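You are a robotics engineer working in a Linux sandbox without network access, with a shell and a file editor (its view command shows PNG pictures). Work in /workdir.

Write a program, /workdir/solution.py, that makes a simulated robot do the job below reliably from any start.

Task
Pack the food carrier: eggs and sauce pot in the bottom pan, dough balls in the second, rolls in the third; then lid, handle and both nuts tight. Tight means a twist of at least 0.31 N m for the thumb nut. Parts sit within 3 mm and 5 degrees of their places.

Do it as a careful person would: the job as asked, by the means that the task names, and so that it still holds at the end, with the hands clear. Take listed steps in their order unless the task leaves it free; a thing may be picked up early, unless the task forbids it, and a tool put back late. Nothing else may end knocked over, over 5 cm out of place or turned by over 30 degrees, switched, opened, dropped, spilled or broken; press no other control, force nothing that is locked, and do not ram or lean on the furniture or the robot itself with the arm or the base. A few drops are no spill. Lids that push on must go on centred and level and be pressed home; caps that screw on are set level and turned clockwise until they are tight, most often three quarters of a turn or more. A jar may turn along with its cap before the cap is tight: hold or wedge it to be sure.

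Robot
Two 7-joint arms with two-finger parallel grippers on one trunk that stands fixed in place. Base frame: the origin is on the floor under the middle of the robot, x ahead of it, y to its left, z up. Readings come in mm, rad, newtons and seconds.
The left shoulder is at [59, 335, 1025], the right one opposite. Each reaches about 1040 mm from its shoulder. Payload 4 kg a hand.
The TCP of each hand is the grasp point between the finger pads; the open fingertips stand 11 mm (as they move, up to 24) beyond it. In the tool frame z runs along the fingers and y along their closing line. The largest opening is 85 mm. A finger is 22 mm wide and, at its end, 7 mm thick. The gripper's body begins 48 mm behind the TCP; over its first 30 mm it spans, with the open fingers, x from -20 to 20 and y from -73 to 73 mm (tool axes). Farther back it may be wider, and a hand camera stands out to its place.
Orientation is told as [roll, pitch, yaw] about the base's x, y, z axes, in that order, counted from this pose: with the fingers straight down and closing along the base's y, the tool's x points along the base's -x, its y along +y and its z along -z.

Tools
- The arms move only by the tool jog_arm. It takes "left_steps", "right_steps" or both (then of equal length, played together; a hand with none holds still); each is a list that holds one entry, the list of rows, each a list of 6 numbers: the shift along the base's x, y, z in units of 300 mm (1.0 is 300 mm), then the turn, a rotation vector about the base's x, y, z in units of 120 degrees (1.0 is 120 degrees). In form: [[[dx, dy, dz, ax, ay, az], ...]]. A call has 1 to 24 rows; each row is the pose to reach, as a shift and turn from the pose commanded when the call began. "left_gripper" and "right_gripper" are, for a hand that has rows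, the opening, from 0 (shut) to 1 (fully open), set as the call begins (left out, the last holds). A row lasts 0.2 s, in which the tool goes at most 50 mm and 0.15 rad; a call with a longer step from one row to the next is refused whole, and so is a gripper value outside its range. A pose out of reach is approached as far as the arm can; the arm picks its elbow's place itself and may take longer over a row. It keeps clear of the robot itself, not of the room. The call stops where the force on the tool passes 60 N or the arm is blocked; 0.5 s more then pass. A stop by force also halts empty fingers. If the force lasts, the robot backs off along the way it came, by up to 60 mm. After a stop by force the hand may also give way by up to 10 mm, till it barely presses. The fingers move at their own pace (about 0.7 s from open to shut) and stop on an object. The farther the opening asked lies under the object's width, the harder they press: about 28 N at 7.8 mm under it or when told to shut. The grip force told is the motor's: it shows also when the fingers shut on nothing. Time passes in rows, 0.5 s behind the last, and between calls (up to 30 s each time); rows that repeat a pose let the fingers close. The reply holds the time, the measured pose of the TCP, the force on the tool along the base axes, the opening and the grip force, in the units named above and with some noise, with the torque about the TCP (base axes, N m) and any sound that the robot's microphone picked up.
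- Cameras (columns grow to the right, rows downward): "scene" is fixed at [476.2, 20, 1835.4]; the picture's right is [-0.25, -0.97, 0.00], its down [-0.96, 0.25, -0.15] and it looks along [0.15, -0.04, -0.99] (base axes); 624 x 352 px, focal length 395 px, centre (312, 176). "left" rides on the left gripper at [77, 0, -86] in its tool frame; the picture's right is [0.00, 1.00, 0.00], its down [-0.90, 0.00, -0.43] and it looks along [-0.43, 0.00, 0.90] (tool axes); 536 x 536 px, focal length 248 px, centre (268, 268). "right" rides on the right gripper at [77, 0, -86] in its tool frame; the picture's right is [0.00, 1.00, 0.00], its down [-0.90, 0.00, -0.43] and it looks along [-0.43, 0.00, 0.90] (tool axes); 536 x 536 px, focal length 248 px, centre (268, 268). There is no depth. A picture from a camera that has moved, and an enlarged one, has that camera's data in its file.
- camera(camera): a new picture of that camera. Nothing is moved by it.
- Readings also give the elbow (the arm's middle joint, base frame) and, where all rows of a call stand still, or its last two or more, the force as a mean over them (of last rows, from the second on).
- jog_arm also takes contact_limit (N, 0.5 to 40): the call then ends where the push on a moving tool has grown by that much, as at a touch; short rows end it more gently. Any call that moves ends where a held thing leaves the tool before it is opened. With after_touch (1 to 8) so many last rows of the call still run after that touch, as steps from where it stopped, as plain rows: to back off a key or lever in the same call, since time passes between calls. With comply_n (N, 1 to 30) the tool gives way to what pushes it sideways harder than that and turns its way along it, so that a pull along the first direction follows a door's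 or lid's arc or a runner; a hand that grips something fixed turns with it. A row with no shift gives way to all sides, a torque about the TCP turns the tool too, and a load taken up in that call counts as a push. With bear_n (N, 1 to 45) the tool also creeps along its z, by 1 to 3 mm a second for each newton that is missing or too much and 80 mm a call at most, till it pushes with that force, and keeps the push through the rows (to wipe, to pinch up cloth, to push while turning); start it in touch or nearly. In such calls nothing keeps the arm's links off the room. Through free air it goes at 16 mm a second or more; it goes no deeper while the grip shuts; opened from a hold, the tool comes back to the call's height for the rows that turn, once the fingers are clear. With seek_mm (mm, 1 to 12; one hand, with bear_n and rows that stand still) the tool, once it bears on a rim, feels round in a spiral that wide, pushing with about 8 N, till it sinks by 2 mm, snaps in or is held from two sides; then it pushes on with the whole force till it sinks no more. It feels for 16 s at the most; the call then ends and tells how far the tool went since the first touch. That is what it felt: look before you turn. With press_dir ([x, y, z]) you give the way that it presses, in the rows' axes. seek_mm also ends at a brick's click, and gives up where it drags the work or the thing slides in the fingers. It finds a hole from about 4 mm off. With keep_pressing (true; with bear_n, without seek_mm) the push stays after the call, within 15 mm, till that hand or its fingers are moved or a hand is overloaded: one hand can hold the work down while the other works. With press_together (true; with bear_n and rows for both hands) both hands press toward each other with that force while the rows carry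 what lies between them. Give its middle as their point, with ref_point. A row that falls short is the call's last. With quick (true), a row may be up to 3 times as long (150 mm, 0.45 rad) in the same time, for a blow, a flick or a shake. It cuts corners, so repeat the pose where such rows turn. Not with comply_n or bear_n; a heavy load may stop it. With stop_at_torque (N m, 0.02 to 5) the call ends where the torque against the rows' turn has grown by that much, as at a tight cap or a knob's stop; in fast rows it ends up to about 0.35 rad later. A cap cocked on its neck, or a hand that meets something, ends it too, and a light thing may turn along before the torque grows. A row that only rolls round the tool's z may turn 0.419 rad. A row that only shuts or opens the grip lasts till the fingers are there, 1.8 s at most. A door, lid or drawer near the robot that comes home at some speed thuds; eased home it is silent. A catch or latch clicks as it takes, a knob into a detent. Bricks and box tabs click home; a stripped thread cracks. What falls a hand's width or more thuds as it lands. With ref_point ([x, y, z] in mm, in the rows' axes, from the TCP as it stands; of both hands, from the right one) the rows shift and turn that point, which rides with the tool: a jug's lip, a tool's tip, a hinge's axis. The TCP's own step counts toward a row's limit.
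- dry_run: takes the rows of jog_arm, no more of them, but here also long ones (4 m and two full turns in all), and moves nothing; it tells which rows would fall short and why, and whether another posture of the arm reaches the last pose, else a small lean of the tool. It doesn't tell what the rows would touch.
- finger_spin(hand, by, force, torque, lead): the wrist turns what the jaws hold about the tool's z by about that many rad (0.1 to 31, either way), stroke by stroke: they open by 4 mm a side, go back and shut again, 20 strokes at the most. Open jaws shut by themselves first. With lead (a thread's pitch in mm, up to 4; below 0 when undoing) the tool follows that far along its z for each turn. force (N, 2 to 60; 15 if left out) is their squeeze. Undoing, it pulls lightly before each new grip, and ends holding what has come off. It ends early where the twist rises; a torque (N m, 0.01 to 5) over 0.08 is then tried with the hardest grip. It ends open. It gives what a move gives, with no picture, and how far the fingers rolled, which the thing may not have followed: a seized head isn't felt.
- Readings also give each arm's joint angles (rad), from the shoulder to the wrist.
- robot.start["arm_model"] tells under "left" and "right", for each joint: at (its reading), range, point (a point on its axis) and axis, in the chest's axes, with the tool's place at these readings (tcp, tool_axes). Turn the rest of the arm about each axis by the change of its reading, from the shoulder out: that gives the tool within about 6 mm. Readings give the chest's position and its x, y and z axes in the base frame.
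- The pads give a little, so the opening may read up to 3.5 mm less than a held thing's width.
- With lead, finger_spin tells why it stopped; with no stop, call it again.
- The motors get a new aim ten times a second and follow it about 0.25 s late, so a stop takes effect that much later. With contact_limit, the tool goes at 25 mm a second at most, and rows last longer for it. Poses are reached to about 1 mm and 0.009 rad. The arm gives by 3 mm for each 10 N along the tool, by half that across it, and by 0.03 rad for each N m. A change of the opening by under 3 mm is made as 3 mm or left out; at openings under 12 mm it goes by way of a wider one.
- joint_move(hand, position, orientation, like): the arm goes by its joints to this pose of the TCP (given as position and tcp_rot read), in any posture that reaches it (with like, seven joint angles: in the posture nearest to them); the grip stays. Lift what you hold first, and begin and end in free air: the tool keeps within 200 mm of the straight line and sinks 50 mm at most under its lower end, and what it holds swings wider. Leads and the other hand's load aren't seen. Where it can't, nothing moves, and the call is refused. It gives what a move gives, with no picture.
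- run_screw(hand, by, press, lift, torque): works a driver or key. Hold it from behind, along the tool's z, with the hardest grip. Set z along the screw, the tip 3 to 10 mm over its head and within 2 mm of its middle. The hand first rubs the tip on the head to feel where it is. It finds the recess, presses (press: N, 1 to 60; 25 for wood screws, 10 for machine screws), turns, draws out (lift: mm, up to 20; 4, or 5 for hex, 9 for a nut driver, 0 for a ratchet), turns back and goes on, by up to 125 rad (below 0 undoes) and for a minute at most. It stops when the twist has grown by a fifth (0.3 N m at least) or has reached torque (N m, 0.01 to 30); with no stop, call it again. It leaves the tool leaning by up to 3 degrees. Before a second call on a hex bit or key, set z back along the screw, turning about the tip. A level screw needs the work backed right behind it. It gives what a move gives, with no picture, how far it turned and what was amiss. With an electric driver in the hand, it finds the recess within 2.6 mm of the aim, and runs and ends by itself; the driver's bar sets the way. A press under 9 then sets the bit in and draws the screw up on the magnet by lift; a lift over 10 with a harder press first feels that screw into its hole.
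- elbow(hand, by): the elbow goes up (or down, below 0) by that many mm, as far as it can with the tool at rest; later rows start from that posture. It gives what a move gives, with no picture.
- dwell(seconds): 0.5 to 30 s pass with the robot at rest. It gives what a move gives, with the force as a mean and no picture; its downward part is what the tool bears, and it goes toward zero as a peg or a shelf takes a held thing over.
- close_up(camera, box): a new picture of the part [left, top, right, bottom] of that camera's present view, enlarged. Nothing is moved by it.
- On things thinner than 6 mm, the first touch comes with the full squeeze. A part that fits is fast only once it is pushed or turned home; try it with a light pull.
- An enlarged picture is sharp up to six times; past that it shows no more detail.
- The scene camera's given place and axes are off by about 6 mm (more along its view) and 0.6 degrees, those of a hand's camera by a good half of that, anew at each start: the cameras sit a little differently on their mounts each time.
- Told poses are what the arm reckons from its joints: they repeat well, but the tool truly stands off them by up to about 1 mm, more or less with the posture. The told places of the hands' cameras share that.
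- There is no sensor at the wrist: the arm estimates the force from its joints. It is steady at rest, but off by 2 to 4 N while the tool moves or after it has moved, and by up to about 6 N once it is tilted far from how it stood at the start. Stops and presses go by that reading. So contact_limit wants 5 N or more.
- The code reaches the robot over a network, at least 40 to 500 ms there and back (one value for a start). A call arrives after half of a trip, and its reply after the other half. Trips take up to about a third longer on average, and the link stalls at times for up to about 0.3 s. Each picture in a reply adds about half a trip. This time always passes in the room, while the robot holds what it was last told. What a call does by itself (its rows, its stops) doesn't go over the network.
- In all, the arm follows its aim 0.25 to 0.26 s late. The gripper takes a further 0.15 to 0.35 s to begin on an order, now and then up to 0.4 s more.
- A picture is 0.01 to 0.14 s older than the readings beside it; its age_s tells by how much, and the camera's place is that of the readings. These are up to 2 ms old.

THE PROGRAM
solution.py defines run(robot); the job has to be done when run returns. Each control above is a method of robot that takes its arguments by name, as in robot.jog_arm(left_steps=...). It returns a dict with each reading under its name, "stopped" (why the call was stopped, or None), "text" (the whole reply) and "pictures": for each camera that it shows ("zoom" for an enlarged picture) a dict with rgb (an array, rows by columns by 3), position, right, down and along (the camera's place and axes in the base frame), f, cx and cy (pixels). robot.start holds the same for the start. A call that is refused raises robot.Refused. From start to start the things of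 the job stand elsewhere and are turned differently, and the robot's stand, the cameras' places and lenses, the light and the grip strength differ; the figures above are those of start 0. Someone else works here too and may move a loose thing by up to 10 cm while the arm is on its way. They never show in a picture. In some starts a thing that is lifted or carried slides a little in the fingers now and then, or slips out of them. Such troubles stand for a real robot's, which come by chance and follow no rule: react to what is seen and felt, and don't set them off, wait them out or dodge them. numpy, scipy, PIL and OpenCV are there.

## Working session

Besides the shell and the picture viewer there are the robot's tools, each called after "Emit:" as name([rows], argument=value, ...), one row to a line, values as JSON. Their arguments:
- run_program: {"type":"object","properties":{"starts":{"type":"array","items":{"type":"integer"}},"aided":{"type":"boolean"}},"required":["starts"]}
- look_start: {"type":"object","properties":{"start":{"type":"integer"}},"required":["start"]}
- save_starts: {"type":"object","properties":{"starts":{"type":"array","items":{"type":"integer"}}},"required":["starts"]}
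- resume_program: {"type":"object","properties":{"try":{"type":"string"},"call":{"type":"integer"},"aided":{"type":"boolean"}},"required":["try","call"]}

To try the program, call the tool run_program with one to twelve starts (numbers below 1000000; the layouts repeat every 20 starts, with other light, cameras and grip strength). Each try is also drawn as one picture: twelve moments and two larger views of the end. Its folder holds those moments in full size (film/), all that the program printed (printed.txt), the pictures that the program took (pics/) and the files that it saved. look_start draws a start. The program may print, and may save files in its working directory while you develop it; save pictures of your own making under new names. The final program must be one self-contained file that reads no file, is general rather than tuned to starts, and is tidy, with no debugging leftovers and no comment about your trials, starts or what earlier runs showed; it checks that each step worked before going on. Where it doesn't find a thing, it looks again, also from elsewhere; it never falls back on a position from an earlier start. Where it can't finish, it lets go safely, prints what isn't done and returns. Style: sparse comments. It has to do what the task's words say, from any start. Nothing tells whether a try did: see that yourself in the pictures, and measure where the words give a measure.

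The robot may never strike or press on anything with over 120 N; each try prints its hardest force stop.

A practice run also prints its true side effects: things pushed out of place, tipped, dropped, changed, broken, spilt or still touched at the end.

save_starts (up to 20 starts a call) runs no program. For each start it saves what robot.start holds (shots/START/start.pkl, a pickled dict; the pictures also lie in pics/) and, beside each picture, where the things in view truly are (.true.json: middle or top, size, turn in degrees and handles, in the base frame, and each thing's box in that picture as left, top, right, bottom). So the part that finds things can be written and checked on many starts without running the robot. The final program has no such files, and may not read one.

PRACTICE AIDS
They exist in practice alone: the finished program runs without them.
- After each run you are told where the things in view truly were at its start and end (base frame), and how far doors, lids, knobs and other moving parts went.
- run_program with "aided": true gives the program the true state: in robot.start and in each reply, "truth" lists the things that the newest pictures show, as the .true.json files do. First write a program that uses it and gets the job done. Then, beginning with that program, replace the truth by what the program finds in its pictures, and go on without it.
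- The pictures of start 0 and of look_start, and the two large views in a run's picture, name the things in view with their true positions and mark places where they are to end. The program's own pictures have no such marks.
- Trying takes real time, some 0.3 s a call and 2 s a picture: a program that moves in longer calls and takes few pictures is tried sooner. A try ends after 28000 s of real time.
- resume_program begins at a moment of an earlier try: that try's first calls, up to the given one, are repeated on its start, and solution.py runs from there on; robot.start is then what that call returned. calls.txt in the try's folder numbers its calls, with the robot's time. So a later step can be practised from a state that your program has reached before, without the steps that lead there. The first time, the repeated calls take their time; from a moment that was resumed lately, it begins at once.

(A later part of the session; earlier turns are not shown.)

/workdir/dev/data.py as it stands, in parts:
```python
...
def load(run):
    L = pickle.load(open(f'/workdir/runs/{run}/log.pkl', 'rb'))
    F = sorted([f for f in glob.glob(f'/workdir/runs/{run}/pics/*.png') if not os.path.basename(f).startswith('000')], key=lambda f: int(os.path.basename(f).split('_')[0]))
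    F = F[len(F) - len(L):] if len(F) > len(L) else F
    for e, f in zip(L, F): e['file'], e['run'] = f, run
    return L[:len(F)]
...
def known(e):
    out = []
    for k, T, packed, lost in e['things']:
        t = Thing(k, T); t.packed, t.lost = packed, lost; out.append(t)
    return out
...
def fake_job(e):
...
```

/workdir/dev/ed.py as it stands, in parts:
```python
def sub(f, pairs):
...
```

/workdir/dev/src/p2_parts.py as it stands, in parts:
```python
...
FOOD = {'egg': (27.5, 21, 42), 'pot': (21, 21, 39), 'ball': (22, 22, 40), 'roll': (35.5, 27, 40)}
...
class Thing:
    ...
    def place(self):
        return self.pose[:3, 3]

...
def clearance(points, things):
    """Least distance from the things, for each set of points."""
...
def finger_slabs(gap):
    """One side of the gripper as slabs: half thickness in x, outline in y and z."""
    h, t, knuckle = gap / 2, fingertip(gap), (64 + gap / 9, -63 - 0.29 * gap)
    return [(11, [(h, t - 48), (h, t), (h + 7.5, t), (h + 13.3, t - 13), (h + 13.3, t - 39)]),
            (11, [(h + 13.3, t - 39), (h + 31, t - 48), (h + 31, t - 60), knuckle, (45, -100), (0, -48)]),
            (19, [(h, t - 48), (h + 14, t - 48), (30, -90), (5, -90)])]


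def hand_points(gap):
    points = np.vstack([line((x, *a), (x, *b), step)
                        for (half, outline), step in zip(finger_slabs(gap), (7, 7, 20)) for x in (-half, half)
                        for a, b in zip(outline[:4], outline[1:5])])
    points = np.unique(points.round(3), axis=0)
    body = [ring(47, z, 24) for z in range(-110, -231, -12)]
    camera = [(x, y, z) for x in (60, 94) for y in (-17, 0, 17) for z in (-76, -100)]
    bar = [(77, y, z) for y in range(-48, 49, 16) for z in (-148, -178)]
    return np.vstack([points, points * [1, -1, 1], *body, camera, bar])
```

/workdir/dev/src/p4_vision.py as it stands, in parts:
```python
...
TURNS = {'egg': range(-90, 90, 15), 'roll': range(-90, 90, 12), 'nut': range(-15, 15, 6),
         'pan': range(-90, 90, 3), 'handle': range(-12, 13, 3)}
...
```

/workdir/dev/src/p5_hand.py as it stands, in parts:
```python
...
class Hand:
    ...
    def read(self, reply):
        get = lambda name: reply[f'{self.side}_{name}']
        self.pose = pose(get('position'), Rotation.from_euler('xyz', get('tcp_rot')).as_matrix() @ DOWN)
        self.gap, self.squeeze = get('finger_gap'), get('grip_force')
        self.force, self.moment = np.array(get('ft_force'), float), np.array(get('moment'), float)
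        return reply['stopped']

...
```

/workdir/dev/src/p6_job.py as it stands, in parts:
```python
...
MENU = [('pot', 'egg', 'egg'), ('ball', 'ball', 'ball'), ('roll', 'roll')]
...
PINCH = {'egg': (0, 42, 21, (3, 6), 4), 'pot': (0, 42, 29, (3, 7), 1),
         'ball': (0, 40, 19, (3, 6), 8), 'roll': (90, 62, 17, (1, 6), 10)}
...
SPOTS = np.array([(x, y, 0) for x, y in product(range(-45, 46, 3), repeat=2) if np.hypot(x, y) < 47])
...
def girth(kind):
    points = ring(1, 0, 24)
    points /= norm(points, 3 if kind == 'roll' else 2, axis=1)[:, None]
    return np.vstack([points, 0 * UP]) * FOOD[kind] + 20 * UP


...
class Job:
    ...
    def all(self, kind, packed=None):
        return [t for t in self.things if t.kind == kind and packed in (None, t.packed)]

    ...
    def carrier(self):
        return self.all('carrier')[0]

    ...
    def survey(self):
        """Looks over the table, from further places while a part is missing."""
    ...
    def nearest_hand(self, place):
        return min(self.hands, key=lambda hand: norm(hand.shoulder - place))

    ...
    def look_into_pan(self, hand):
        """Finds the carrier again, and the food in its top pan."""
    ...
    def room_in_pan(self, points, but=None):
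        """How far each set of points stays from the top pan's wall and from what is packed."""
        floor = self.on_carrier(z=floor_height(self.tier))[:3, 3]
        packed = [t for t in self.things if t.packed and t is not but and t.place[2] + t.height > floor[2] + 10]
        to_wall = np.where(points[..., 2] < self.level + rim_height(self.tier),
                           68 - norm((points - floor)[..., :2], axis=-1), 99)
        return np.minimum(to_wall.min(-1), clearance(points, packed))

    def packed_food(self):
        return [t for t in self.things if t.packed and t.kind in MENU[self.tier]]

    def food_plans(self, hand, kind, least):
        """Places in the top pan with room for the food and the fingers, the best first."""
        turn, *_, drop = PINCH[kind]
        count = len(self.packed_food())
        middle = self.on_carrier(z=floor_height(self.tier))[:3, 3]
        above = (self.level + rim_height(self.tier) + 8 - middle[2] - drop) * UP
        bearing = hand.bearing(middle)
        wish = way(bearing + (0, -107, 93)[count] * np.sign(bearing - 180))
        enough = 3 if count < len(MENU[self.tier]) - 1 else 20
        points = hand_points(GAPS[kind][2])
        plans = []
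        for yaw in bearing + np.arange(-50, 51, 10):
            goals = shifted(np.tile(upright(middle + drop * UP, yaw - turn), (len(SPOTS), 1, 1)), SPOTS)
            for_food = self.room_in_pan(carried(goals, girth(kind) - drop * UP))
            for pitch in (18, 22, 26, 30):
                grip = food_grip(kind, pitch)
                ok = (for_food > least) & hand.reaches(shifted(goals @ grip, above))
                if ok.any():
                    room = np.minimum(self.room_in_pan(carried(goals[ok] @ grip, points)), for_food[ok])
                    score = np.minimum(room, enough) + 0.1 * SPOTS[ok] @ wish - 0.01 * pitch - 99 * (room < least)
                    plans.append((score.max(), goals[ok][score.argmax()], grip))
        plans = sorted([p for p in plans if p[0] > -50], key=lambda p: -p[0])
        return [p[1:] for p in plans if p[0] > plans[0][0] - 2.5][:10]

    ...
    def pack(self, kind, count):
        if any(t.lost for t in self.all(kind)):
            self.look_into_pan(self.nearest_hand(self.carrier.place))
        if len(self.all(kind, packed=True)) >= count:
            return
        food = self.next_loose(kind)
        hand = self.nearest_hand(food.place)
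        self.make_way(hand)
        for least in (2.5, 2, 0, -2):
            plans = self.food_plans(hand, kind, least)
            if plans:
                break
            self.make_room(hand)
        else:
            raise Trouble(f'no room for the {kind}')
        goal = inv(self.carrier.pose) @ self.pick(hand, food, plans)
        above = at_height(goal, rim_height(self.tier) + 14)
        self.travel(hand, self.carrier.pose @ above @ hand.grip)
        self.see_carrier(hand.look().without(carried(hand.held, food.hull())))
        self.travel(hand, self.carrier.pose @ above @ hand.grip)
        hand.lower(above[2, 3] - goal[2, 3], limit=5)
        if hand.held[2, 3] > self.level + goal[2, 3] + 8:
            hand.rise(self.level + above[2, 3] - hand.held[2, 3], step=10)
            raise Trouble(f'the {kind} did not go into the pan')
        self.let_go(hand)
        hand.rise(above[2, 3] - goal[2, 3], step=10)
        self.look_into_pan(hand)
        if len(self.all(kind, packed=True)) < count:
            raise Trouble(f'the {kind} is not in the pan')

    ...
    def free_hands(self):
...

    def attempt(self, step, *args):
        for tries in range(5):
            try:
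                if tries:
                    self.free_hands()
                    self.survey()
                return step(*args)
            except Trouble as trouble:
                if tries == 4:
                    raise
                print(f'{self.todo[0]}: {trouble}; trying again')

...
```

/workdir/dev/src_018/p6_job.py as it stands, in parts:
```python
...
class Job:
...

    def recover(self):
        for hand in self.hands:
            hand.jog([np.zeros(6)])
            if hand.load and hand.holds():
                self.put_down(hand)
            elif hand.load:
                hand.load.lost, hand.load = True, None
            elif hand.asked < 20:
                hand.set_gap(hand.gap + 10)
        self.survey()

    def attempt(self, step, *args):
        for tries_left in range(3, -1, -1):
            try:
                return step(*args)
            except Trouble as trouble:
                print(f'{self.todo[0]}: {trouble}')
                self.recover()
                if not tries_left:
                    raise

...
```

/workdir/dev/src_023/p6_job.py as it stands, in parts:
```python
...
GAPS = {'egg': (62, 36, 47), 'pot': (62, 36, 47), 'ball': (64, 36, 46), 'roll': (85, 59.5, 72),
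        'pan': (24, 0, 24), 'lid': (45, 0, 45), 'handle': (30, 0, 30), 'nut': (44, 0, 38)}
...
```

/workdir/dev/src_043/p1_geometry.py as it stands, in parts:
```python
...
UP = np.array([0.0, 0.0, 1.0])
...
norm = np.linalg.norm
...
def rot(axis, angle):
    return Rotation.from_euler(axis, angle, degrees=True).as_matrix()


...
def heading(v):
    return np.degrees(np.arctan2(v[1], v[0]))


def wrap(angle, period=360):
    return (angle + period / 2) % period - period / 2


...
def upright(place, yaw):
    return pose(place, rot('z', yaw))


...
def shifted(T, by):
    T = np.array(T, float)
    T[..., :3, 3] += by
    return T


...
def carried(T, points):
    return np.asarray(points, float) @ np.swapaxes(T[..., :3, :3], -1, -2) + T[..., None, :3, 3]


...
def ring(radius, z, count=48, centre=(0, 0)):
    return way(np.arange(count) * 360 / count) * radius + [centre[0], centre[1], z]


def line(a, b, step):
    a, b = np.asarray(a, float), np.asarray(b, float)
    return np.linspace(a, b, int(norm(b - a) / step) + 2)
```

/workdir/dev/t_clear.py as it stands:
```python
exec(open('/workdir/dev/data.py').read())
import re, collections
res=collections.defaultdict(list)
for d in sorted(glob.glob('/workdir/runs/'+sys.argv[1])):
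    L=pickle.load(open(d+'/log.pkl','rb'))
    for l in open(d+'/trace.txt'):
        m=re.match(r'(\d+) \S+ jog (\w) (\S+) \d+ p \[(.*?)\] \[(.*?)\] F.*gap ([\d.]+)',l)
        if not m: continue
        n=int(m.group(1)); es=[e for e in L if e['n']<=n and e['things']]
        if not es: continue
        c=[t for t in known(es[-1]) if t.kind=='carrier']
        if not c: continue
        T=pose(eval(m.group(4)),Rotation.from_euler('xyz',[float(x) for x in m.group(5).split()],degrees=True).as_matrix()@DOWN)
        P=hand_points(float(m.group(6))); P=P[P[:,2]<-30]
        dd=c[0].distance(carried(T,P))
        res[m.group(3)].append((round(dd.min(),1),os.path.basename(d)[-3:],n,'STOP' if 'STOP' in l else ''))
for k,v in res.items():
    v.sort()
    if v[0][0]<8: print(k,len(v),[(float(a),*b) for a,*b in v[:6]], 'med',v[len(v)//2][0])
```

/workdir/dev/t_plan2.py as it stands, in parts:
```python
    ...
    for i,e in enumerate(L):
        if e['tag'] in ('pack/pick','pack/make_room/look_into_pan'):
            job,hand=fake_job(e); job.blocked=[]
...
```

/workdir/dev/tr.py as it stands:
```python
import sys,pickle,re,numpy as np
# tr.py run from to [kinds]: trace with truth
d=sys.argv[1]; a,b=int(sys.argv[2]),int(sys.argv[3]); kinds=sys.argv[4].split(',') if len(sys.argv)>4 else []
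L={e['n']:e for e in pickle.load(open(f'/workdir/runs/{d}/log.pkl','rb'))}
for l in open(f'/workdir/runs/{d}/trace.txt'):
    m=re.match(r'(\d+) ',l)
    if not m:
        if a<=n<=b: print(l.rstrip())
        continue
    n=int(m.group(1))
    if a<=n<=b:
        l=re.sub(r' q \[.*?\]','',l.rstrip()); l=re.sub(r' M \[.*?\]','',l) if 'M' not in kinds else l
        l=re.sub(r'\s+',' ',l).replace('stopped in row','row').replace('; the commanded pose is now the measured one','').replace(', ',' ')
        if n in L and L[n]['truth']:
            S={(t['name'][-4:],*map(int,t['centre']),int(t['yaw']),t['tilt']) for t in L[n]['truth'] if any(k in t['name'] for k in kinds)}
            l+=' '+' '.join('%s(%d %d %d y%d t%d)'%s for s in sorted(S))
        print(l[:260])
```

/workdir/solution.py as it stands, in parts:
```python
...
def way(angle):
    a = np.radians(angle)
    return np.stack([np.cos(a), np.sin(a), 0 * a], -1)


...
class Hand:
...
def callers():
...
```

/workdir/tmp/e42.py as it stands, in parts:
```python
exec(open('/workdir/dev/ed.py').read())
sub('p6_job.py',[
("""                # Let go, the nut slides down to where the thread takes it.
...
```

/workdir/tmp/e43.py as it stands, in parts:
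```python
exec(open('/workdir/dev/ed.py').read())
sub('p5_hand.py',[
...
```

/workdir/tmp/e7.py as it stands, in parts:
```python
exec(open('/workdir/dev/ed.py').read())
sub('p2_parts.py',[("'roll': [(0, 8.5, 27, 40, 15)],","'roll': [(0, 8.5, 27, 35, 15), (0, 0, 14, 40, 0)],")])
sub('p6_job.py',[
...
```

View /workdir/tmp/ph.png

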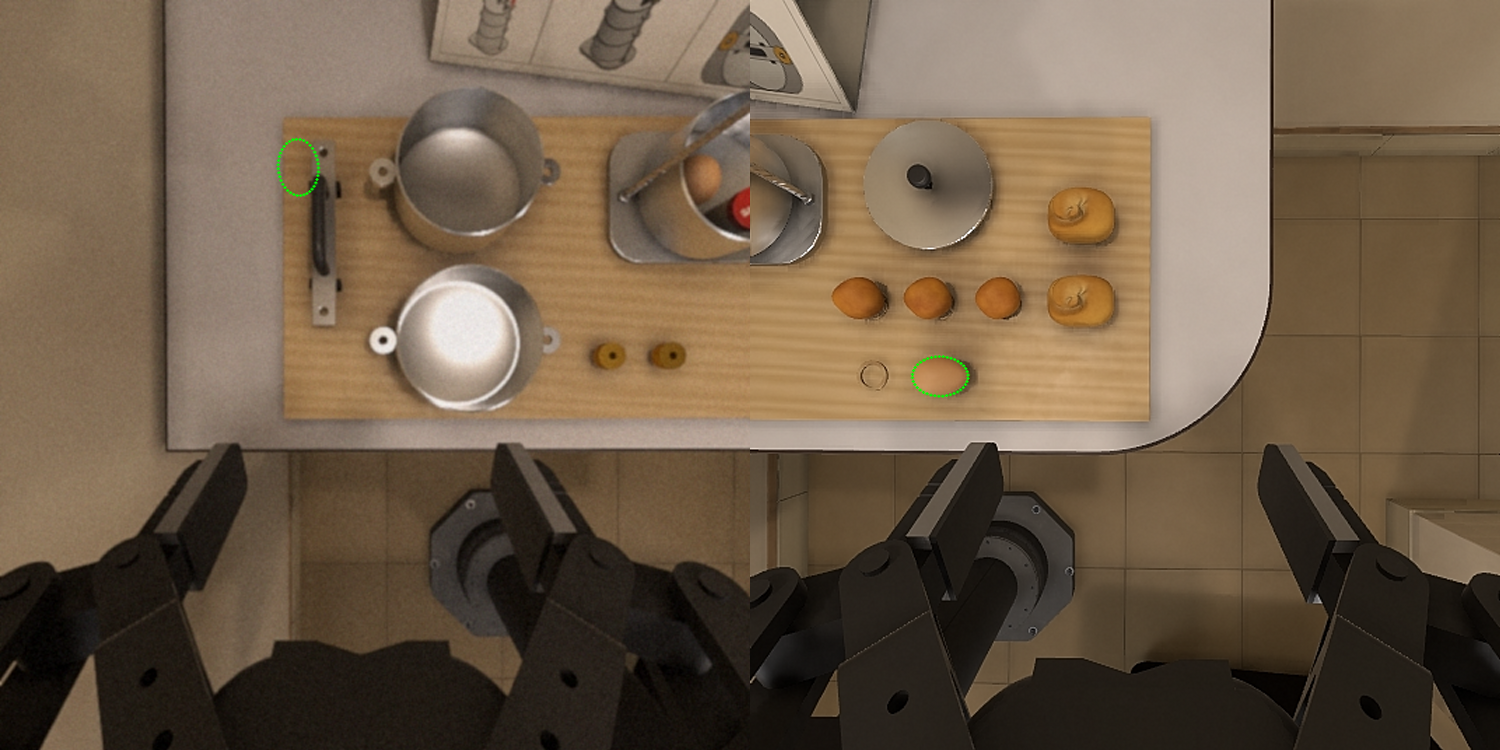

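```bash
cd /workdir; nproc; python3 - <<'E'
exec(open('/workdir/dev/ed.py').read())
sub('p2_parts.py',[(("    points = np.vstack([line((x, *a), (x, *b), step)","    points = np.unique"),"""    points = np.vstack([line((x, *a), (x, *b), step)
                        for (half, outline), step, layers in zip(finger_slabs(gap), (7, 7, 20), (2, 5, 2))
                        for x in np.linspace(-half, half, layers) for a, b in zip(outline[:4], outline[1:5])])
"""),("ring(47, z, 24)","ring(47, z, 32)")])
sub('p6_job.py',[("""                    room = np.minimum(self.room_in_pan(carried(goals[ok] @ grip, points)), for_food[ok])
                    score = np.minimum(room, enough) + 0.1 * SPOTS[ok] @ wish - 0.01 * pitch - 99 * (room < least)
""","""                    posed = carried(goals[ok] @ grip, points)
                    room = np.minimum(self.room_in_pan(posed), for_food[ok])
                    cramped = (room < least) | (clearance(posed, [self.carrier]) < 2)
                    score = np.minimum(room, enough) + 0.1 * SPOTS[ok] @ wish - 0.01 * pitch - 99 * cramped
"""),("""        if any(t.lost for t in self.all(kind)):
            self.look_into_pan(self.nearest_hand(self.carrier.place))
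        if len(self.all(kind, packed=True)) >= count:
""","""        if len(self.all(kind, packed=True)) >= count:
"""),("""                    self.free_hands()
                    self.survey()
""","""                    self.recover()
"""),("""    def attempt(self, step, *args):
""","""    def recover(self):
        \"\"\"Frees the hands and finds everything again; lost food may have fallen into the pan.\"\"\"
        self.free_hands()
        if self.stage < 3 and any(t.lost and t.kind in MENU[self.tier] for t in self.things):
            self.look_into_pan(self.nearest_hand(self.carrier.place))
        self.survey()

    def attempt(self, step, *args):
""")])
E
cat > dev/t_scatter.py <<'E'
exec(open('/workdir/dev/data.py').read())
import collections
R=collections.defaultdict(list)
for d in sorted(glob.glob('/workdir/runs/04[0146]_*')):
    L=pickle.load(open(d+'/log.pkl','rb'))
    for i,e in enumerate(L[:-3]):
        if e['tag']=='pack' and L[i+1]['tag']=='pack/look_into_pan' and L[i+3]['tag']!='pack/look_into_pan':
            a,b=known(L[i+1]),known(L[i+3]); before=known(e)
            new=[k for k in range(len(a)) if a[k].packed and not before[k].packed]
            if not new: continue
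            t=a[new[0]]; c=[u for u in b if u.kind==t.kind and u.packed]
            if not c: continue
            u=min(c,key=lambda u:norm(u.place-t.place))
            n=sum(x.packed and x.kind in FOOD and abs(x.place[2]-t.place[2])<25 for x in a)
            R[t.kind,n].append([*((u.place-t.place)@rot('z',t.yaw))[:2],wrap(u.yaw-t.yaw,180) if t.kind in TURNS else 0])
for k,v in R.items():
    v=np.array(v); print(k,len(v),'mean',v.mean(0),'sd',v.std(0),'max',abs(v).max(0))
E
python3 dev/t_scatter.py; python3 dev/t_plan2.py 046_start305
```

```text
2
('pot', np.int64(1)) 23 mean [ 0.08 -0.    0.  ] sd [0.5  0.35 0.  ] max [1.11 1.   0.  ]
('egg', np.int64(2)) 19 mean [ 1.35  5.02 -0.53] sd [2.99 2.71 2.87] max [5.05 9.12 6.75]
('egg', np.int64(3)) 23 mean [2.92 2.75 0.12] sd [1.99 1.26 1.82] max [5.68 7.12 3.77]
('ball', np.int64(1)) 16 mean [-3.26  1.32  0.  ] sd [1.3  2.74 0.  ] max [5.72 6.76 0.  ]
('ball', np.int64(2)) 21 mean [-1.68 -0.36  0.  ] sd [0.84 1.17 0.  ] max [4.29 3.95 0.  ]
('ball', np.int64(3)) 22 mean [-1.4  -0.96  0.  ] sd [0.74 0.69 0.  ] max [2.67 2.16 0.  ]
('roll', np.int64(1)) 19 mean [-1.18 -2.35 -1.8 ] sd [2.32 1.91 3.61] max [ 3.89  8.55 11.45]
('roll', np.int64(2)) 22 mean [-0.87 -1.93  2.42] sd [1.2  0.78 2.16] max [2.63 3.7  7.08]
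305 pot 2.5 10 [-33. -15.] yaw 207 pitch 18 room [3.35] 4.4
305 egg 2.5 10 [ 3. 33.] yaw 237 pitch 30 room [3.69] 0.9
   push 11 26.1 [822.57  34.15 779.35] [813.38  43.34 779.35] yaw -166 room [ 7.09 11.87] food [10.87 31.01 12.  ] 53
305 egg 2 1 [ 27. -18.] yaw 167 pitch 30 room [4.31] 2.3
305 ball 2.5 10 [-33. -15.] yaw 207 pitch 18 room [3.08] 4.6
305 ball 2.5 10 [ 3. 33.] yaw 237 pitch 30 room [3.72] 1.0
305 ball 2.5 2 [ 21. -21.] yaw 167 pitch 30 room [3.39] 0.3
305 roll 2.5 10 [-21.  -3.] yaw 187 pitch 22 room [2.94] 1.5
   push 35 38.1 [801.47  53.37 885.76] [785.02  43.87 885.76] yaw -153 room [20.61 12.93] food [-19.01  -3.75 117.9 ] -80
305 roll 2 5 [27. 15.] yaw 207 pitch 30 room [5.83] 1.6
```

```bash
cd /workdir; cat > dev/t_mc.py <<'E'
exec(open('/workdir/dev/data.py').read())
exec(open('/workdir/dev/src/p6_job.py').read().replace('(0, -107, 93)[count]','WISH[count]'))
SC={'pot':((0,0,0),(.5,.5,0)),'egg':((1.4,4.5,0),(3,3,3)),'ball':((-2.3,.5,0),(1.2,2,0))}
L=load('046_start302'); rng=np.random.default_rng(0)
def base(tier):
    for e in L:
        if e['tag']=='pack/pick':
            job,hand=fake_job(e)
            if job.tier==tier and not job.packed_food(): job.blocked=[]; return job,hand
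tier=int(sys.argv[1]); cache={}
for w0,w1 in eval(sys.argv[2]):
    WISH=(w0,w1,93); job,hand=base(tier); placed=[]
    for i,kind in enumerate(MENU[tier][:2]):
        key=WISH[:i+1]
        if key not in cache: cache[key]=job.food_plans(hand,kind,2.5)[0][0]
        t=job.all(kind,packed=False)[0]; t.packed=True; t.pose=shifted(cache[key],-PINCH[kind][4]*UP); placed.append((t,t.pose))
    rooms=[]; rng=np.random.default_rng(0)
    for _ in range(12):
        for t,T in placed:
            d=rng.normal(*SC[t.kind]); t.pose=T@upright((d[0],d[1],0),d[2])
            over=norm((carried(t.pose,girth(t.kind))-job.carrier.place)[:,:2],axis=1).max()-68
            if over>0: v=(t.place-job.carrier.place)*[1,1,0]; t.pose=shifted(t.pose,-over*v/norm(v))
        kind=MENU[tier][2]; P=job.food_plans(hand,kind,0)
        rooms.append(max([min(job.room_in_pan(carried((g@gr)[None],hand_points(GAPS[kind][2])))[0],job.room_in_pan(carried(g[None],girth(kind)-PINCH[kind][4]*UP))[0]) for g,gr in P],default=-1))
    print(tier,w0,w1,[((T[:3,3]-job.carrier.place)[:2].round().tolist(),round(heading(T[:3,0])%360)) for t,T in placed],np.sort(rooms).round(1),flush=True)
E
export OMP_NUM_THREADS=1; C="[(a,b) for a in (0,15,30,-15) for b in (-125,-107,-90,-75)]+[(a,b) for a in (0,-15,-30) for b in (80,100)]"
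(timeout 560 python3 dev/t_mc.py 0 "$C" > tmp/mc0.txt &  timeout 560 python3 dev/t_mc.py 1 "$C" > tmp/mc1.txt; wait); cat tmp/mc0.txt tmp/mc1.txt
```

```text
0 0 -125 [([-33.0, -15.0], 207), ([15.0, 33.0], 227)] [-1 -1 -1 -1 -1 -1 -1 -1 -1 -1 -1 -1]
0 0 -107 [([-33.0, -15.0], 207), ([3.0, 33.0], 237)] [-1.   0.6  0.9  1.1  1.3  2.6  2.8  2.9  3.   3.2  3.5  3.5]
0 0 -90 [([-33.0, -15.0], 207), ([-3.0, 30.0], 237)] [0.9 3.5 3.5 3.5 3.5 4.  4.2 4.3 4.5 4.6 4.9 4.9]
0 0 -75 [([-33.0, -15.0], 207), ([-3.0, 30.0], 237)] [0.9 3.5 3.5 3.5 3.5 4.  4.2 4.3 4.5 4.6 4.9 4.9]
0 15 -125 [([-33.0, -15.0], 207), ([15.0, 33.0], 227)] [-1 -1 -1 -1 -1 -1 -1 -1 -1 -1 -1 -1]
0 15 -107 [([-33.0, -15.0], 207), ([3.0, 33.0], 237)] [-1.   0.6  0.9  1.1  1.3  2.6  2.8  2.9  3.   3.2  3.5  3.5]
0 15 -90 [([-33.0, -15.0], 207), ([-3.0, 30.0], 237)] [0.9 3.5 3.5 3.5 3.5 4.  4.2 4.3 4.5 4.6 4.9 4.9]
0 15 -75 [([-33.0, -15.0], 207), ([-3.0, 30.0], 237)] [0.9 3.5 3.5 3.5 3.5 4.  4.2 4.3 4.5 4.6 4.9 4.9]
0 30 -125 [([-30.0, -18.0], 207), ([15.0, 33.0], 227)] [-1 -1 -1 -1 -1 -1 -1 -1 -1 -1 -1 -1]
0 30 -107 [([-30.0, -18.0], 207), ([3.0, 33.0], 237)] [-1.   0.6  0.9  1.1  1.3  2.6  2.8  2.9  3.   3.2  3.5  3.5]
0 30 -90 [([-30.0, -18.0], 207), ([-3.0, 30.0], 237)] [0.9 3.5 3.5 3.5 3.5 4.  4.2 4.3 4.5 4.6 4.9 4.9]
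0 30 -75 [([-30.0, -18.0], 207), ([-3.0, 30.0], 237)] [0.9 3.5 3.5 3.5 3.5 4.  4.2 4.3 4.5 4.6 4.9 4.9]
0 -15 -125 [([-36.0, -6.0], 187), ([15.0, 33.0], 227)] [-1 -1 -1 -1 -1 -1 -1 -1 -1 -1 -1 -1]
0 -15 -107 [([-36.0, -6.0], 187), ([3.0, 33.0], 237)] [-1.   0.6  0.9  1.1  1.3  2.6  2.8  2.9  3.   3.2  3.5  3.5]
0 -15 -90 [([-36.0, -6.0], 187), ([3.0, 33.0], 237)] [-1.   0.6  0.9  1.1  1.3  2.6  2.8  2.9  3.   3.2  3.5  3.5]
0 -15 -75 [([-36.0, -6.0], 187), ([3.0, 33.0], 237)] [-1.   0.6  0.9  1.1  1.3  2.6  2.8  2.9  3.   3.2  3.5  3.5]
0 0 80 [([-33.0, -15.0], 207), ([27.0, -21.0], 167)] [4.4 4.6 4.6 4.6 4.6 4.6 4.6 5.9 5.9 5.9 5.9 6.6]
0 0 100 [([-33.0, -15.0], 207), ([27.0, -21.0], 167)] [4.4 4.6 4.6 4.6 4.6 4.6 4.6 5.9 5.9 5.9 5.9 6.6]
0 -15 80 [([-36.0, -6.0], 187), ([27.0, -21.0], 167)] [4.4 4.6 4.6 4.6 4.6 4.6 4.6 5.  5.  5.9 5.9 6. ]
0 -15 100 [([-36.0, -6.0], 187), ([27.0, -21.0], 167)] [4.4 4.6 4.6 4.6 4.6 4.6 4.6 5.  5.  5.9 5.9 6. ]
0 -30 80 [([-36.0, 3.0], 177), ([27.0, -21.0], 167)] [4.4 4.4 4.4 4.4 4.4 4.6 4.6 4.6 4.6 4.6 4.8 6. ]
0 -30 100 [([-36.0, 3.0], 177), ([27.0, -21.0], 167)] [4.4 4.4 4.4 4.4 4.4 4.6 4.6 4.6 4.6 4.6 4.8 6. ]
1 0 -125 [([-33.0, -15.0], 207), ([18.0, 33.0], 227)] [1.7 1.7 1.7 1.7 1.8 2.  2.3 2.4 2.9 3.  3.  3.1]
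1 0 -107 [([-33.0, -15.0], 207), ([3.0, 33.0], 237)] [2.1 3.  3.  3.4 3.7 3.7 3.7 3.7 3.7 3.7 3.7 3.7]
1 0 -90 [([-33.0, -15.0], 207), ([-12.0, 27.0], 247)] [7.1 8.6 8.6 8.6 8.6 8.6 8.6 9.1 9.2 9.5 9.7 9.8]
1 0 -75 [([-33.0, -15.0], 207), ([-12.0, 27.0], 247)] [7.1 8.6 8.6 8.6 8.6 8.6 8.6 9.1 9.2 9.5 9.7 9.8]
1 15 -125 [([-33.0, -15.0], 207), ([18.0, 33.0], 227)] [1.7 1.7 1.7 1.7 1.8 2.  2.3 2.4 2.9 3.  3.  3.1]
1 15 -107 [([-33.0, -15.0], 207), ([3.0, 33.0], 237)] [2.1 3.  3.  3.4 3.7 3.7 3.7 3.7 3.7 3.7 3.7 3.7]
1 15 -90 [([-33.0, -15.0], 207), ([-12.0, 27.0], 247)] [7.1 8.6 8.6 8.6 8.6 8.6 8.6 9.1 9.2 9.5 9.7 9.8]
1 15 -75 [([-33.0, -15.0], 207), ([-12.0, 27.0], 247)] [7.1 8.6 8.6 8.6 8.6 8.6 8.6 9.1 9.2 9.5 9.7 9.8]
1 30 -125 [([-30.0, -18.0], 207), ([18.0, 33.0], 227)] [0.5 0.5 0.7 0.9 1.  1.1 1.1 1.5 1.9 2.  2.4 2.6]
1 30 -107 [([-30.0, -18.0], 207), ([3.0, 33.0], 237)] [2.1 3.  3.  3.  3.  3.  3.  3.  3.  3.  3.1 3.2]
1 30 -90 [([-30.0, -18.0], 207), ([-12.0, 27.0], 247)] [7.1 8.6 8.6 8.6 8.6 8.6 8.6 9.1 9.2 9.5 9.7 9.8]
1 30 -75 [([-30.0, -18.0], 207), ([-12.0, 27.0], 247)] [7.1 8.6 8.6 8.6 8.6 8.6 8.6 9.1 9.2 9.5 9.7 9.8]
1 -15 -125 [([-36.0, -3.0], 187), ([18.0, 33.0], 227)] [2.6 2.8 3.1 3.3 3.5 3.5 3.8 3.8 3.8 3.8 3.8 3.8]
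1 -15 -107 [([-36.0, -3.0], 187), ([3.0, 33.0], 237)] [2.1 3.  3.  3.4 3.7 3.7 3.7 3.7 3.7 3.7 3.7 3.7]
1 -15 -90 [([-36.0, -3.0], 187), ([3.0, 33.0], 237)] [2.1 3.  3.  3.4 3.7 3.7 3.7 3.7 3.7 3.7 3.7 3.7]
1 -15 -75 [([-36.0, -3.0], 187), ([3.0, 33.0], 237)] [2.1 3.  3.  3.4 3.7 3.7 3.7 3.7 3.7 3.7 3.7 3.7]
1 0 80 [([-33.0, -15.0], 207), ([21.0, -24.0], 167)] [6.5 6.7 6.9 7.2 7.3 7.4 7.6 7.6 7.6 7.6 7.6 8.1]
1 0 100 [([-33.0, -15.0], 207), ([21.0, -24.0], 167)] [6.5 6.7 6.9 7.2 7.3 7.4 7.6 7.6 7.6 7.6 7.6 8.1]
1 -15 80 [([-36.0, -3.0], 187), ([21.0, -24.0], 167)] [6.5 6.7 6.9 7.2 7.3 7.4 7.6 7.6 7.6 7.6 7.6 8.1]
1 -15 100 [([-36.0, -3.0], 187), ([21.0, -24.0], 167)] [6.5 6.7 6.9 7.2 7.3 7.4 7.6 7.6 7.6 7.6 7.6 8.1]
1 -30 80 [([-36.0, -3.0], 187), ([21.0, -24.0], 167)] [6.5 6.7 6.9 7.2 7.3 7.4 7.6 7.6 7.6 7.6 7.6 8.1]
1 -30 100 [([-36.0, -3.0], 187), ([21.0, -24.0], 167)] [6.5 6.7 6.9 7.2 7.3 7.4 7.6 7.6 7.6 7.6 7.6 8.1]
```

```bash
cd /workdir; python3 - <<'E'
exec(open('/workdir/dev/ed.py').read())
sub('p6_job.py',[("""        wish = way(bearing + (0, -107, 93)[count] * np.sign(bearing - 180))
        enough = 3 if count < len(MENU[self.tier]) - 1 else 20
""","""        # The first piece goes to the near wall, the second to the far one, the last where most room is left.
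        side, enough = (93 * count, 3) if count < len(MENU[self.tier]) - 1 else (-107, 20)
        wish = way(bearing + side * np.sign(bearing - 180))
""")])
E
dev/build.sh dev; cat >> solution.py <<'E'

_holds, FAKED = Hand.holds, {}
def _fake(self):
    c = callers()
    if self.load and self.load.kind in ('egg',):
        if c.startswith('pack/lower') and self.load.kind not in FAKED:
            FAKED[self.load.kind] = self.load
            return False
        if 'free_hands' in c and FAKED.get(self.load.kind) is self.load:
            FAKED[self.load.kind] = None
            return False
    return _holds(self)
Hand.holds = _fake
E
```

```text
1737 /workdir/solution.py
```

Emit:
run_program(starts=[305,213,224,309,216], aided=true)

```text
start 305: the program ran to its end; ended at 1105 s after 621 calls; force stops 0; side effects: none; picture: runs/047_start305/film.png
truly, at the start (base frame, mm): stacking pan middle [629.0, 305.0, 757.0], turned -90.0 degrees; stacking pan middle [799.0, 305.0, 757.0], turned -90.0 degrees; boiled egg middle [594.0, -113.0, 748.0], turned -88.0 degrees; boiled egg middle [594.0, -198.0, 748.0], turned -88.0 degrees; sauce pot middle [594.0, -280.0, 747.0], turned -90.0 degrees; dough ball middle [678.0, -107.0, 745.0], turned -84.0 degrees; dough ball middle [678.0, -182.0, 745.0], turned -84.0 degrees; dough ball middle [678.0, -257.0, 745.0], turned -84.0 degrees; knotted roll middle [674.0, -345.0, 748.0], turned -90.0 degrees; knotted roll middle [764.0, -345.0, 748.0], turned -90.0 degrees; carrier lid middle [804.0, -175.0, 742.0], turned -90.0 degrees; carrier handle middle [744.0, 450.0, 763.0], turned 0.0 degrees; thumb nut middle [614.0, 140.0, 736.0], turned -90.0 degrees; thumb nut middle [614.0,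 75.0, 736.0], turned -90.0 degrees; carrier parts board middle [714.0, 40.0, 725.0], turned -90.0 degrees; bottom pan middle [789.0, 40.0, 839.0], turned -90.0 degrees
truly, at the end (base frame, mm): stacking pan middle [790.0, 39.0, 871.0], turned -90.0 degrees; stacking pan middle [789.0, 39.0, 818.0], turned -91.0 degrees; carrier lid middle [790.0, 40.0, 908.0], turned -89.0 degrees; carrier handle middle [790.0, 40.0, 937.0], turned -91.0 degrees; thumb nut middle [790.0, 122.0, 937.0], turned -104.0 degrees; thumb nut middle [788.0, -44.0, 937.0], turned -126.0 degrees; carrier parts board middle [714.0, 40.0, 725.0], turned -90.0 degrees; bottom pan middle [789.0, 39.0, 839.0], turned -91.0 degrees
eggs and sauce pot: the egg slipped out [call 39]; trying again
The carrier is packed.
calls 621 time 1104.6 cpu 55

start 213: the program ran to its end; ended at 987 s after 596 calls; force stops 0; side effects: none; picture: runs/047_start213/film.png
truly, at the start (base frame, mm): stacking pan middle [629.0, 305.0, 757.0], turned -90.0 degrees; stacking pan middle [799.0, 305.0, 757.0], turned -90.0 degrees; boiled egg middle [594.0, -113.0, 748.0], turned -88.0 degrees; boiled egg middle [594.0, -198.0, 748.0], turned -88.0 degrees; sauce pot middle [594.0, -280.0, 747.0], turned -90.0 degrees; dough ball middle [678.0, -107.0, 745.0], turned -84.0 degrees; dough ball middle [678.0, -182.0, 745.0], turned -84.0 degrees; dough ball middle [678.0, -257.0, 745.0], turned -84.0 degrees; knotted roll middle [674.0, -345.0, 748.0], turned -90.0 degrees; knotted roll middle [764.0, -345.0, 748.0], turned -90.0 degrees; carrier lid middle [804.0, -175.0, 742.0], turned -90.0 degrees; carrier handle middle [744.0, 450.0, 763.0], turned 0.0 degrees; thumb nut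 middle [614.0, 140.0, 736.0], turned -90.0 degrees; thumb nut middle [614.0, 75.0, 736.0], turned -90.0 degrees; carrier parts board middle [714.0, 40.0, 725.0], turned -90.0 degrees; bottom pan middle [789.0, 40.0, 839.0], turned -90.0 degrees
truly, at the end (base frame, mm): stacking pan middle [790.0, 38.0, 871.0], turned -91.0 degrees; stacking pan middle [790.0, 38.0, 818.0], turned -91.0 degrees; carrier lid middle [791.0, 39.0, 908.0], turned -90.0 degrees; carrier handle middle [791.0, 40.0, 937.0], turned -90.0 degrees; thumb nut middle [790.0, 122.0, 937.0], turned -93.0 degrees; thumb nut middle [789.0, -44.0, 937.0], turned -113.0 degrees; carrier parts board middle [714.0, 40.0, 725.0], turned -90.0 degrees; bottom pan middle [790.0, 39.0, 839.0], turned -90.0 degrees
eggs and sauce pot: the egg slipped out [call 39]; trying again
The carrier is packed.
calls 596 time 987.0 cpu 52

start 224: the program ran to its end; ended at 1049 s after 618 calls; force stops 0; side effects: none; picture: runs/047_start224/film.png
truly, at the start (base frame, mm): stacking pan middle [629.0, 305.0, 757.0], turned -90.0 degrees; stacking pan middle [799.0, 305.0, 757.0], turned -90.0 degrees; boiled egg middle [594.0, -113.0, 748.0], turned -88.0 degrees; boiled egg middle [594.0, -198.0, 748.0], turned -88.0 degrees; sauce pot middle [594.0, -280.0, 747.0], turned -90.0 degrees; dough ball middle [678.0, -107.0, 745.0], turned -84.0 degrees; dough ball middle [678.0, -182.0, 745.0], turned -84.0 degrees; dough ball middle [678.0, -257.0, 745.0], turned -84.0 degrees; knotted roll middle [674.0, -345.0, 748.0], turned -90.0 degrees; knotted roll middle [764.0, -345.0, 748.0], turned -90.0 degrees; carrier lid middle [804.0, -175.0, 742.0], turned -90.0 degrees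; carrier handle middle [744.0, 450.0, 763.0], turned 0.0 degrees; thumb nut middle [614.0, 140.0, 736.0], turned -90.0 degrees; thumb nut middle [614.0, 75.0, 736.0], turned -90.0 degrees; carrier parts board middle [714.0, 40.0, 725.0], turned -90.0 degrees
truly, at the end (base frame, mm): stacking pan middle [790.0, 39.0, 871.0], turned -90.0 degrees; stacking pan middle [789.0, 39.0, 818.0], turned -90.0 degrees; carrier lid middle [790.0, 39.0, 908.0], turned -91.0 degrees; carrier handle middle [788.0, 39.0, 937.0], turned -90.0 degrees; thumb nut middle [789.0, 122.0, 937.0], turned -86.0 degrees; thumb nut middle [789.0, -44.0, 937.0], turned -115.0 degrees; carrier parts board middle [714.0, 40.0, 725.0], turned -90.0 degrees; bottom pan middle [789.0, 39.0, 839.0], turned -90.0 degrees
eggs and sauce pot: the egg slipped out [call 40]; trying again
nuts: the nut slipped out [call 343]; trying again
The carrier is packed.
calls 618 time 1048.8 cpu 52

start 309: the program ran to its end; ended at 1006 s after 593 calls; force stops 0; side effects: none; picture: runs/047_start309/film.png
truly, at the start (base frame, mm): stacking pan middle [629.0, 305.0, 757.0], turned -90.0 degrees; stacking pan middle [799.0, 305.0, 757.0], turned -90.0 degrees; boiled egg middle [594.0, -113.0, 748.0], turned -88.0 degrees; boiled egg middle [594.0, -198.0, 748.0], turned -88.0 degrees; sauce pot middle [594.0, -280.0, 747.0], turned -90.0 degrees; dough ball middle [678.0, -107.0, 745.0], turned -84.0 degrees; dough ball middle [678.0, -182.0, 745.0], turned -84.0 degrees; dough ball middle [678.0, -257.0, 745.0], turned -84.0 degrees; knotted roll middle [674.0, -345.0, 748.0], turned -90.0 degrees; knotted roll middle [764.0, -345.0, 748.0], turned -90.0 degrees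; carrier lid middle [804.0, -175.0, 742.0], turned -90.0 degrees; carrier handle middle [744.0, 450.0, 763.0], turned 0.0 degrees; thumb nut middle [614.0, 140.0, 736.0], turned -90.0 degrees; thumb nut middle [614.0, 75.0, 736.0], turned -90.0 degrees
truly, at the end (base frame, mm): stacking pan middle [790.0, 39.0, 871.0], turned -91.0 degrees; stacking pan middle [789.0, 39.0, 818.0], turned -91.0 degrees; carrier lid middle [790.0, 40.0, 908.0], turned -91.0 degrees; carrier handle middle [789.0, 40.0, 937.0], turned -91.0 degrees; thumb nut middle [790.0, 122.0, 937.0], turned -84.0 degrees; thumb nut middle [789.0, -44.0, 937.0], turned -113.0 degrees; carrier parts board middle [714.0, 40.0, 725.0], turned -90.0 degrees; bottom pan middle [789.0, 39.0, 839.0], turned -90.0 degrees
eggs and sauce pot: the egg slipped out [call 39]; trying again
The carrier is packed.
calls 593 time 1006.2 cpu 53

start 216: the program ran to its end; ended at 892 s after 561 calls; force stops 0; side effects: none; picture: runs/047_start216/film.png
truly, at the start (base frame, mm): stacking pan middle [629.0, 305.0, 757.0], turned -90.0 degrees; stacking pan middle [799.0, 305.0, 757.0], turned -90.0 degrees; boiled egg middle [594.0, -113.0, 748.0], turned -88.0 degrees; boiled egg middle [594.0, -198.0, 748.0], turned -88.0 degrees; sauce pot middle [594.0, -280.0, 747.0], turned -90.0 degrees; dough ball middle [678.0, -107.0, 745.0], turned -84.0 degrees; dough ball middle [678.0, -182.0, 745.0], turned -84.0 degrees; dough ball middle [678.0, -257.0, 745.0], turned -84.0 degrees; knotted roll middle [674.0, -345.0, 748.0], turned -90.0 degrees; knotted roll middle [764.0, -345.0, 748.0], turned -90.0 degrees; carrier lid middle [804.0, -175.0, 742.0], turned -90.0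 degrees; carrier handle middle [744.0, 450.0, 763.0], turned 0.0 degrees; thumb nut middle [614.0, 140.0, 736.0], turned -90.0 degrees; thumb nut middle [614.0, 75.0, 736.0], turned -90.0 degrees; carrier parts board middle [714.0, 40.0, 725.0], turned -90.0 degrees
truly, at the end (base frame, mm): stacking pan middle [789.0, 39.0, 872.0], turned -91.0 degrees; stacking pan middle [790.0, 39.0, 818.0], turned -90.0 degrees; carrier lid middle [790.0, 39.0, 909.0], turned -88.0 degrees; carrier handle middle [790.0, 40.0, 939.0], turned -91.0 degrees; thumb nut middle [790.0, 122.0, 938.0], turned -72.0 degrees; thumb nut middle [788.0, -44.0, 938.0], turned -173.0 degrees; carrier parts board middle [714.0, 40.0, 725.0], turned -90.0 degrees; bottom pan middle [789.0, 39.0, 839.0], turned -91.0 degrees
eggs and sauce pot: the egg slipped out [call 39]; trying again
The carrier is packed.
calls 561 time 891.8 cpu 51
```

```bash
cd /workdir; python3 dev/t_clear.py '047_*' | cut -c1-200; grep -c "make_room/lower" runs/047_*/trace.txt; grep "STOP" runs/047_*/trace.txt | grep -v "tighten\|sink_to\|start_nut/lower\|pinch" | sed 's/ M \[.*STOP/ STOP/' | cut -c1-200; for r in 216 309; do n=$(grep -n "stack_pan/thread_on/sink_to/lower" runs/047_start$r/trace.txt | tail -1 | cut -d: -f2 | cut -d' ' -f1); python3 dev/tr.py 047_start$r $((n-9)) $((n+7)) stacking,M | cut -c1-230; done
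```

```text
pack/travel 80 [(5.6, '309', 132, ''), (6.4, '224', 39, ''), (6.8, '213', 133, ''), (7.1, '224', 135, ''), (7.1, '309', 38, ''), (7.3, '224', 133, '')] med 13.8
pack/lower 41 [(5.1, '213', 62, ''), (5.4, '309', 133, ''), (6.2, '309', 62, ''), (6.6, '224', 136, ''), (6.8, '216', 236, ''), (6.8, '224', 40, '')] med 9.3
pack/let_go/set_gap 35 [(2.9, '309', 134, ''), (4.3, '224', 137, ''), (4.6, '216', 141, ''), (4.7, '213', 135, ''), (4.9, '305', 138, ''), (5.5, '213', 63, '')] med 9.3
pack/rise 35 [(2.4, '309', 135, ''), (4.3, '216', 142, ''), (4.3, '224', 138, ''), (4.6, '213', 136, ''), (5.1, '305', 139, ''), (10.4, '216', 24, '')] med 13.7
recover/free_hands/set_gap 18 [(5.2, '224', 43, ''), (5.6, '309', 42, ''), (5.7, '216', 42, ''), (6.0, '213', 42, ''), (6.5, '305', 42, ''), (6.6, '224', 42, '')] med 7.9
runs/047_start213/trace.txt:1
runs/047_start216/trace.txt:1
runs/047_start224/trace.txt:1
runs/047_start305/trace.txt:1
runs/047_start309/trace.txt:1
runs/047_start224/trace.txt:22 57.1 jog r pack/lower 14 p [754.9, 24.7, 792.9] [   0.2   17.8 -152.8] F [-0.6, 0.2, 4.0] STOP stopped in row 14 (right hand): the force on the tool changed by as much a
runs/047_start224/trace.txt:23 58.3 jog r pack/lower 2 p [755.3, 24.5, 793.1] [   0.2   17.7 -152.8] F [-0.7, 0.7, 4.1] STOP stopped in row 2 (right hand): the force on the tool changed by as much as 
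runs/047_start224/trace.txt:343 546.4 jog r start_nut/pick/rise 3 p [608.3, 69.5, 785.6] [   0.    29.9 -134. ] F [-0.9, -0.9, 1.0] STOP stopped in row 3 (right hand): the held thing left the tool; th
178 287.5 jog l stack_pan/thread_on/travel 22 p [759.8 99.8 990.7] [ -0.8 26.1 -159.2] F [-1.8 0.0 -1.4] M [-0.23 -0.27 0.29] gap 4.8 31.6
179 None close_up left stack_pan/thread_on/line_up/see_load/look  pan(790 39 818 y-90 t0)  pan(790 39 959 y-89 t0)
180 None camera left stack_pan/thread_on/line_up/see_load/look  pan(790 39 818 y-90 t0)  pan(790 39 959 y-89 t0)
181 289.4 jog l stack_pan/thread_on/line_up/settle 4 p [759.6 100.1 983.9] [ -1. 25.4 -160.3] F [-0.6 0.6 -2.7] M [-0.25 -0.09 0.3] gap 4.8 31.5
182 None close_up left stack_pan/thread_on/line_up/see_load/look  pan(789 39 952 y-90 t0)  pan(790 39 818 y-90 t0)
183 None camera left stack_pan/thread_on/line_up/see_load/look  pan(789 39 952 y-90 t0)  pan(790 39 818 y-90 t0)
184 292.5 jog l stack_pan/thread_on/lower 10 p [759.6 100.9 964.0] [ -1. 25.4 -160.3] F [-1.3 -0.6 -3.1] M [0.11 -0.15 0.31] gap 4.8 31.3
185 None close_up left stack_pan/thread_on/see_load/look  pan(789 40 932 y-90 t0)  pan(790 39 818 y-90 t0)
186 None camera left stack_pan/thread_on/see_load/look  pan(789 40 932 y-90 t0)  pan(790 39 818 y-90 t0)
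187 296.2 jog l stack_pan/thread_on/sink_to/lower 11 p [759.8 100.7 904.6] [ -0.9 25.4 -160.2] F [-3.9 0.2 3.9] M [-0.16 0.08 0.2] gap 4.8 31.5
188 None close_up left stack_pan/thread_on/sink_to/see_load/look  pan(789 40 873 y-90 t0)  pan(790 39 818 y-90 t0)
189 None camera left stack_pan/thread_on/sink_to/see_load/look  pan(789 40 873 y-90 t0)  pan(790 39 818 y-90 t0)
190 298.6 jog l stack_pan/leave_seated/let_go/set_gap 1 p [759.7 100.7 904.6] [ -0.9 25.4 -160.2] F [-2.2 -0.5 -0.4] M [-0.14 -0.15 0.28] gap 24.0 0.1
191 300.0 jog l stack_pan/leave_seated/rise 4 p [759.0 99.8 934.8] [ -0.9 25.4 -160.3] F [-1.3 -0.4 -2.4] M [-0.1 -0.27 0.06] gap 24.0 0.1
192 302.4 jog l stack_pan/check_seat/view_from_above/travel 9 p [731.9 62.9 958.5] [ 0. 25.5 157.7] F [-0.4 1.5 -1.7] M [-0.49 -0.06 0.0] gap 24.0 0.1
193 None camera left stack_pan/check_seat/look  pan(789 40 872 y-90 t1)  pan(790 39 818 y-90 t0)
194 305.1 jog l pack/make_way/travel 10 p [539.8 268.3 1009.4] [ 0. 25.7 -180. ] F [-1.1 -1.4 -0.6] M [-0.06 -0.22 0.14] gap 24.0 0.0
176 298.9 jog l stack_pan/thread_on/line_up/settle 4 p [759.2 100.6 984.0] [ -1. 25.5 -160.4] F [-0.4 0.0 -1.2] M [0.14 0.06 0.06] gap 4.8 25.2
177 300.5 jog l stack_pan/thread_on/line_up/settle 5 p [760.5 100.1 984.6] [ -1. 25.5 -160.4] F [0.8 -0.4 -0.3] M [0.1 0.23 0.06] gap 4.8 24.4
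178 302.2 jog l stack_pan/thread_on/line_up/settle 5 p [759.8 100.8 984.6] [ -1. 25.5 -160.4] F [0.6 -1.4 -0.8] M [0.31 0.3 0.17] gap 4.8 24.9
179 303.8 jog l stack_pan/thread_on/line_up/settle 5 p [760.0 100.6 984.3] [ -0.5 25.4 -160.1] F [-0.7 -1.0 -2.1] M [0.2 0.01 0.04] gap 4.8 24.6
180 None close_up left stack_pan/thread_on/line_up/see_load/look  pan(789 39 818 y-90 t0)  pan(789 39 952 y-90 t0)
181 None camera left stack_pan/thread_on/line_up/see_load/look  pan(789 39 818 y-90 t0)  pan(789 39 952 y-90 t0)
182 307.1 jog l stack_pan/thread_on/lower 10 p [759.9 100.5 963.8] [ -0.5 25.4 -160.2] F [-1.2 -0.9 -1.4] M [-0.02 -0.06 0.07] gap 4.8 24.8
183 None close_up left stack_pan/thread_on/see_load/look  pan(789 39 818 y-90 t0)  pan(789 39 931 y-90 t0)
184 None camera left stack_pan/thread_on/see_load/look  pan(789 39 818 y-90 t0)  pan(789 39 932 y-90 t0)
185 311.1 jog l stack_pan/thread_on/sink_to/lower 11 p [760.7 100.5 903.5] [ -0.4 25.6 -160.1] F [-1.6 0.5 4.2] M [0.19 -0.06 0.12] gap 4.8 24.7
186 None close_up left stack_pan/thread_on/sink_to/see_load/look  pan(789 39 818 y-90 t0)  pan(790 39 871 y-90 t0)
187 None camera left stack_pan/thread_on/sink_to/see_load/look  pan(789 39 818 y-90 t0)  pan(790 39 871 y-90 t0)
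188 313.8 jog l stack_pan/leave_seated/let_go/set_gap 1 p [760.7 100.5 903.6] [ -0.4 25.5 -160.1] F [-0.5 -0.1 0.4] M [-0.07 -0.04 0.09] gap 24.1 0.1
189 315.2 jog l stack_pan/leave_seated/rise 4 p [759.9 99.9 934.3] [ -0.4 25.5 -160.1] F [-0.7 -1.4 -1.7] M [0.25 -0.08 -0.03] gap 24.1 0.0
190 317.9 jog l stack_pan/check_seat/view_from_above/travel 10 p [732.1 63.2 958.7] [ -0.1 25.5 158.3] F [-0.1 -1.3 1.1] M [0.06 0.23 0.04] gap 24.1 0.0
191 None camera left stack_pan/check_seat/look  pan(789 39 818 y-90 t0)  pan(790 39 871 y-90 t0)
192 320.9 jog l pack/make_way/travel 10 p [539.7 268.1 1009.7] [ -0.3 25.5 179.6] F [0.6 -0.3 -0.2] M [0.01 0.22 0.09] gap 24.1 0.1
```

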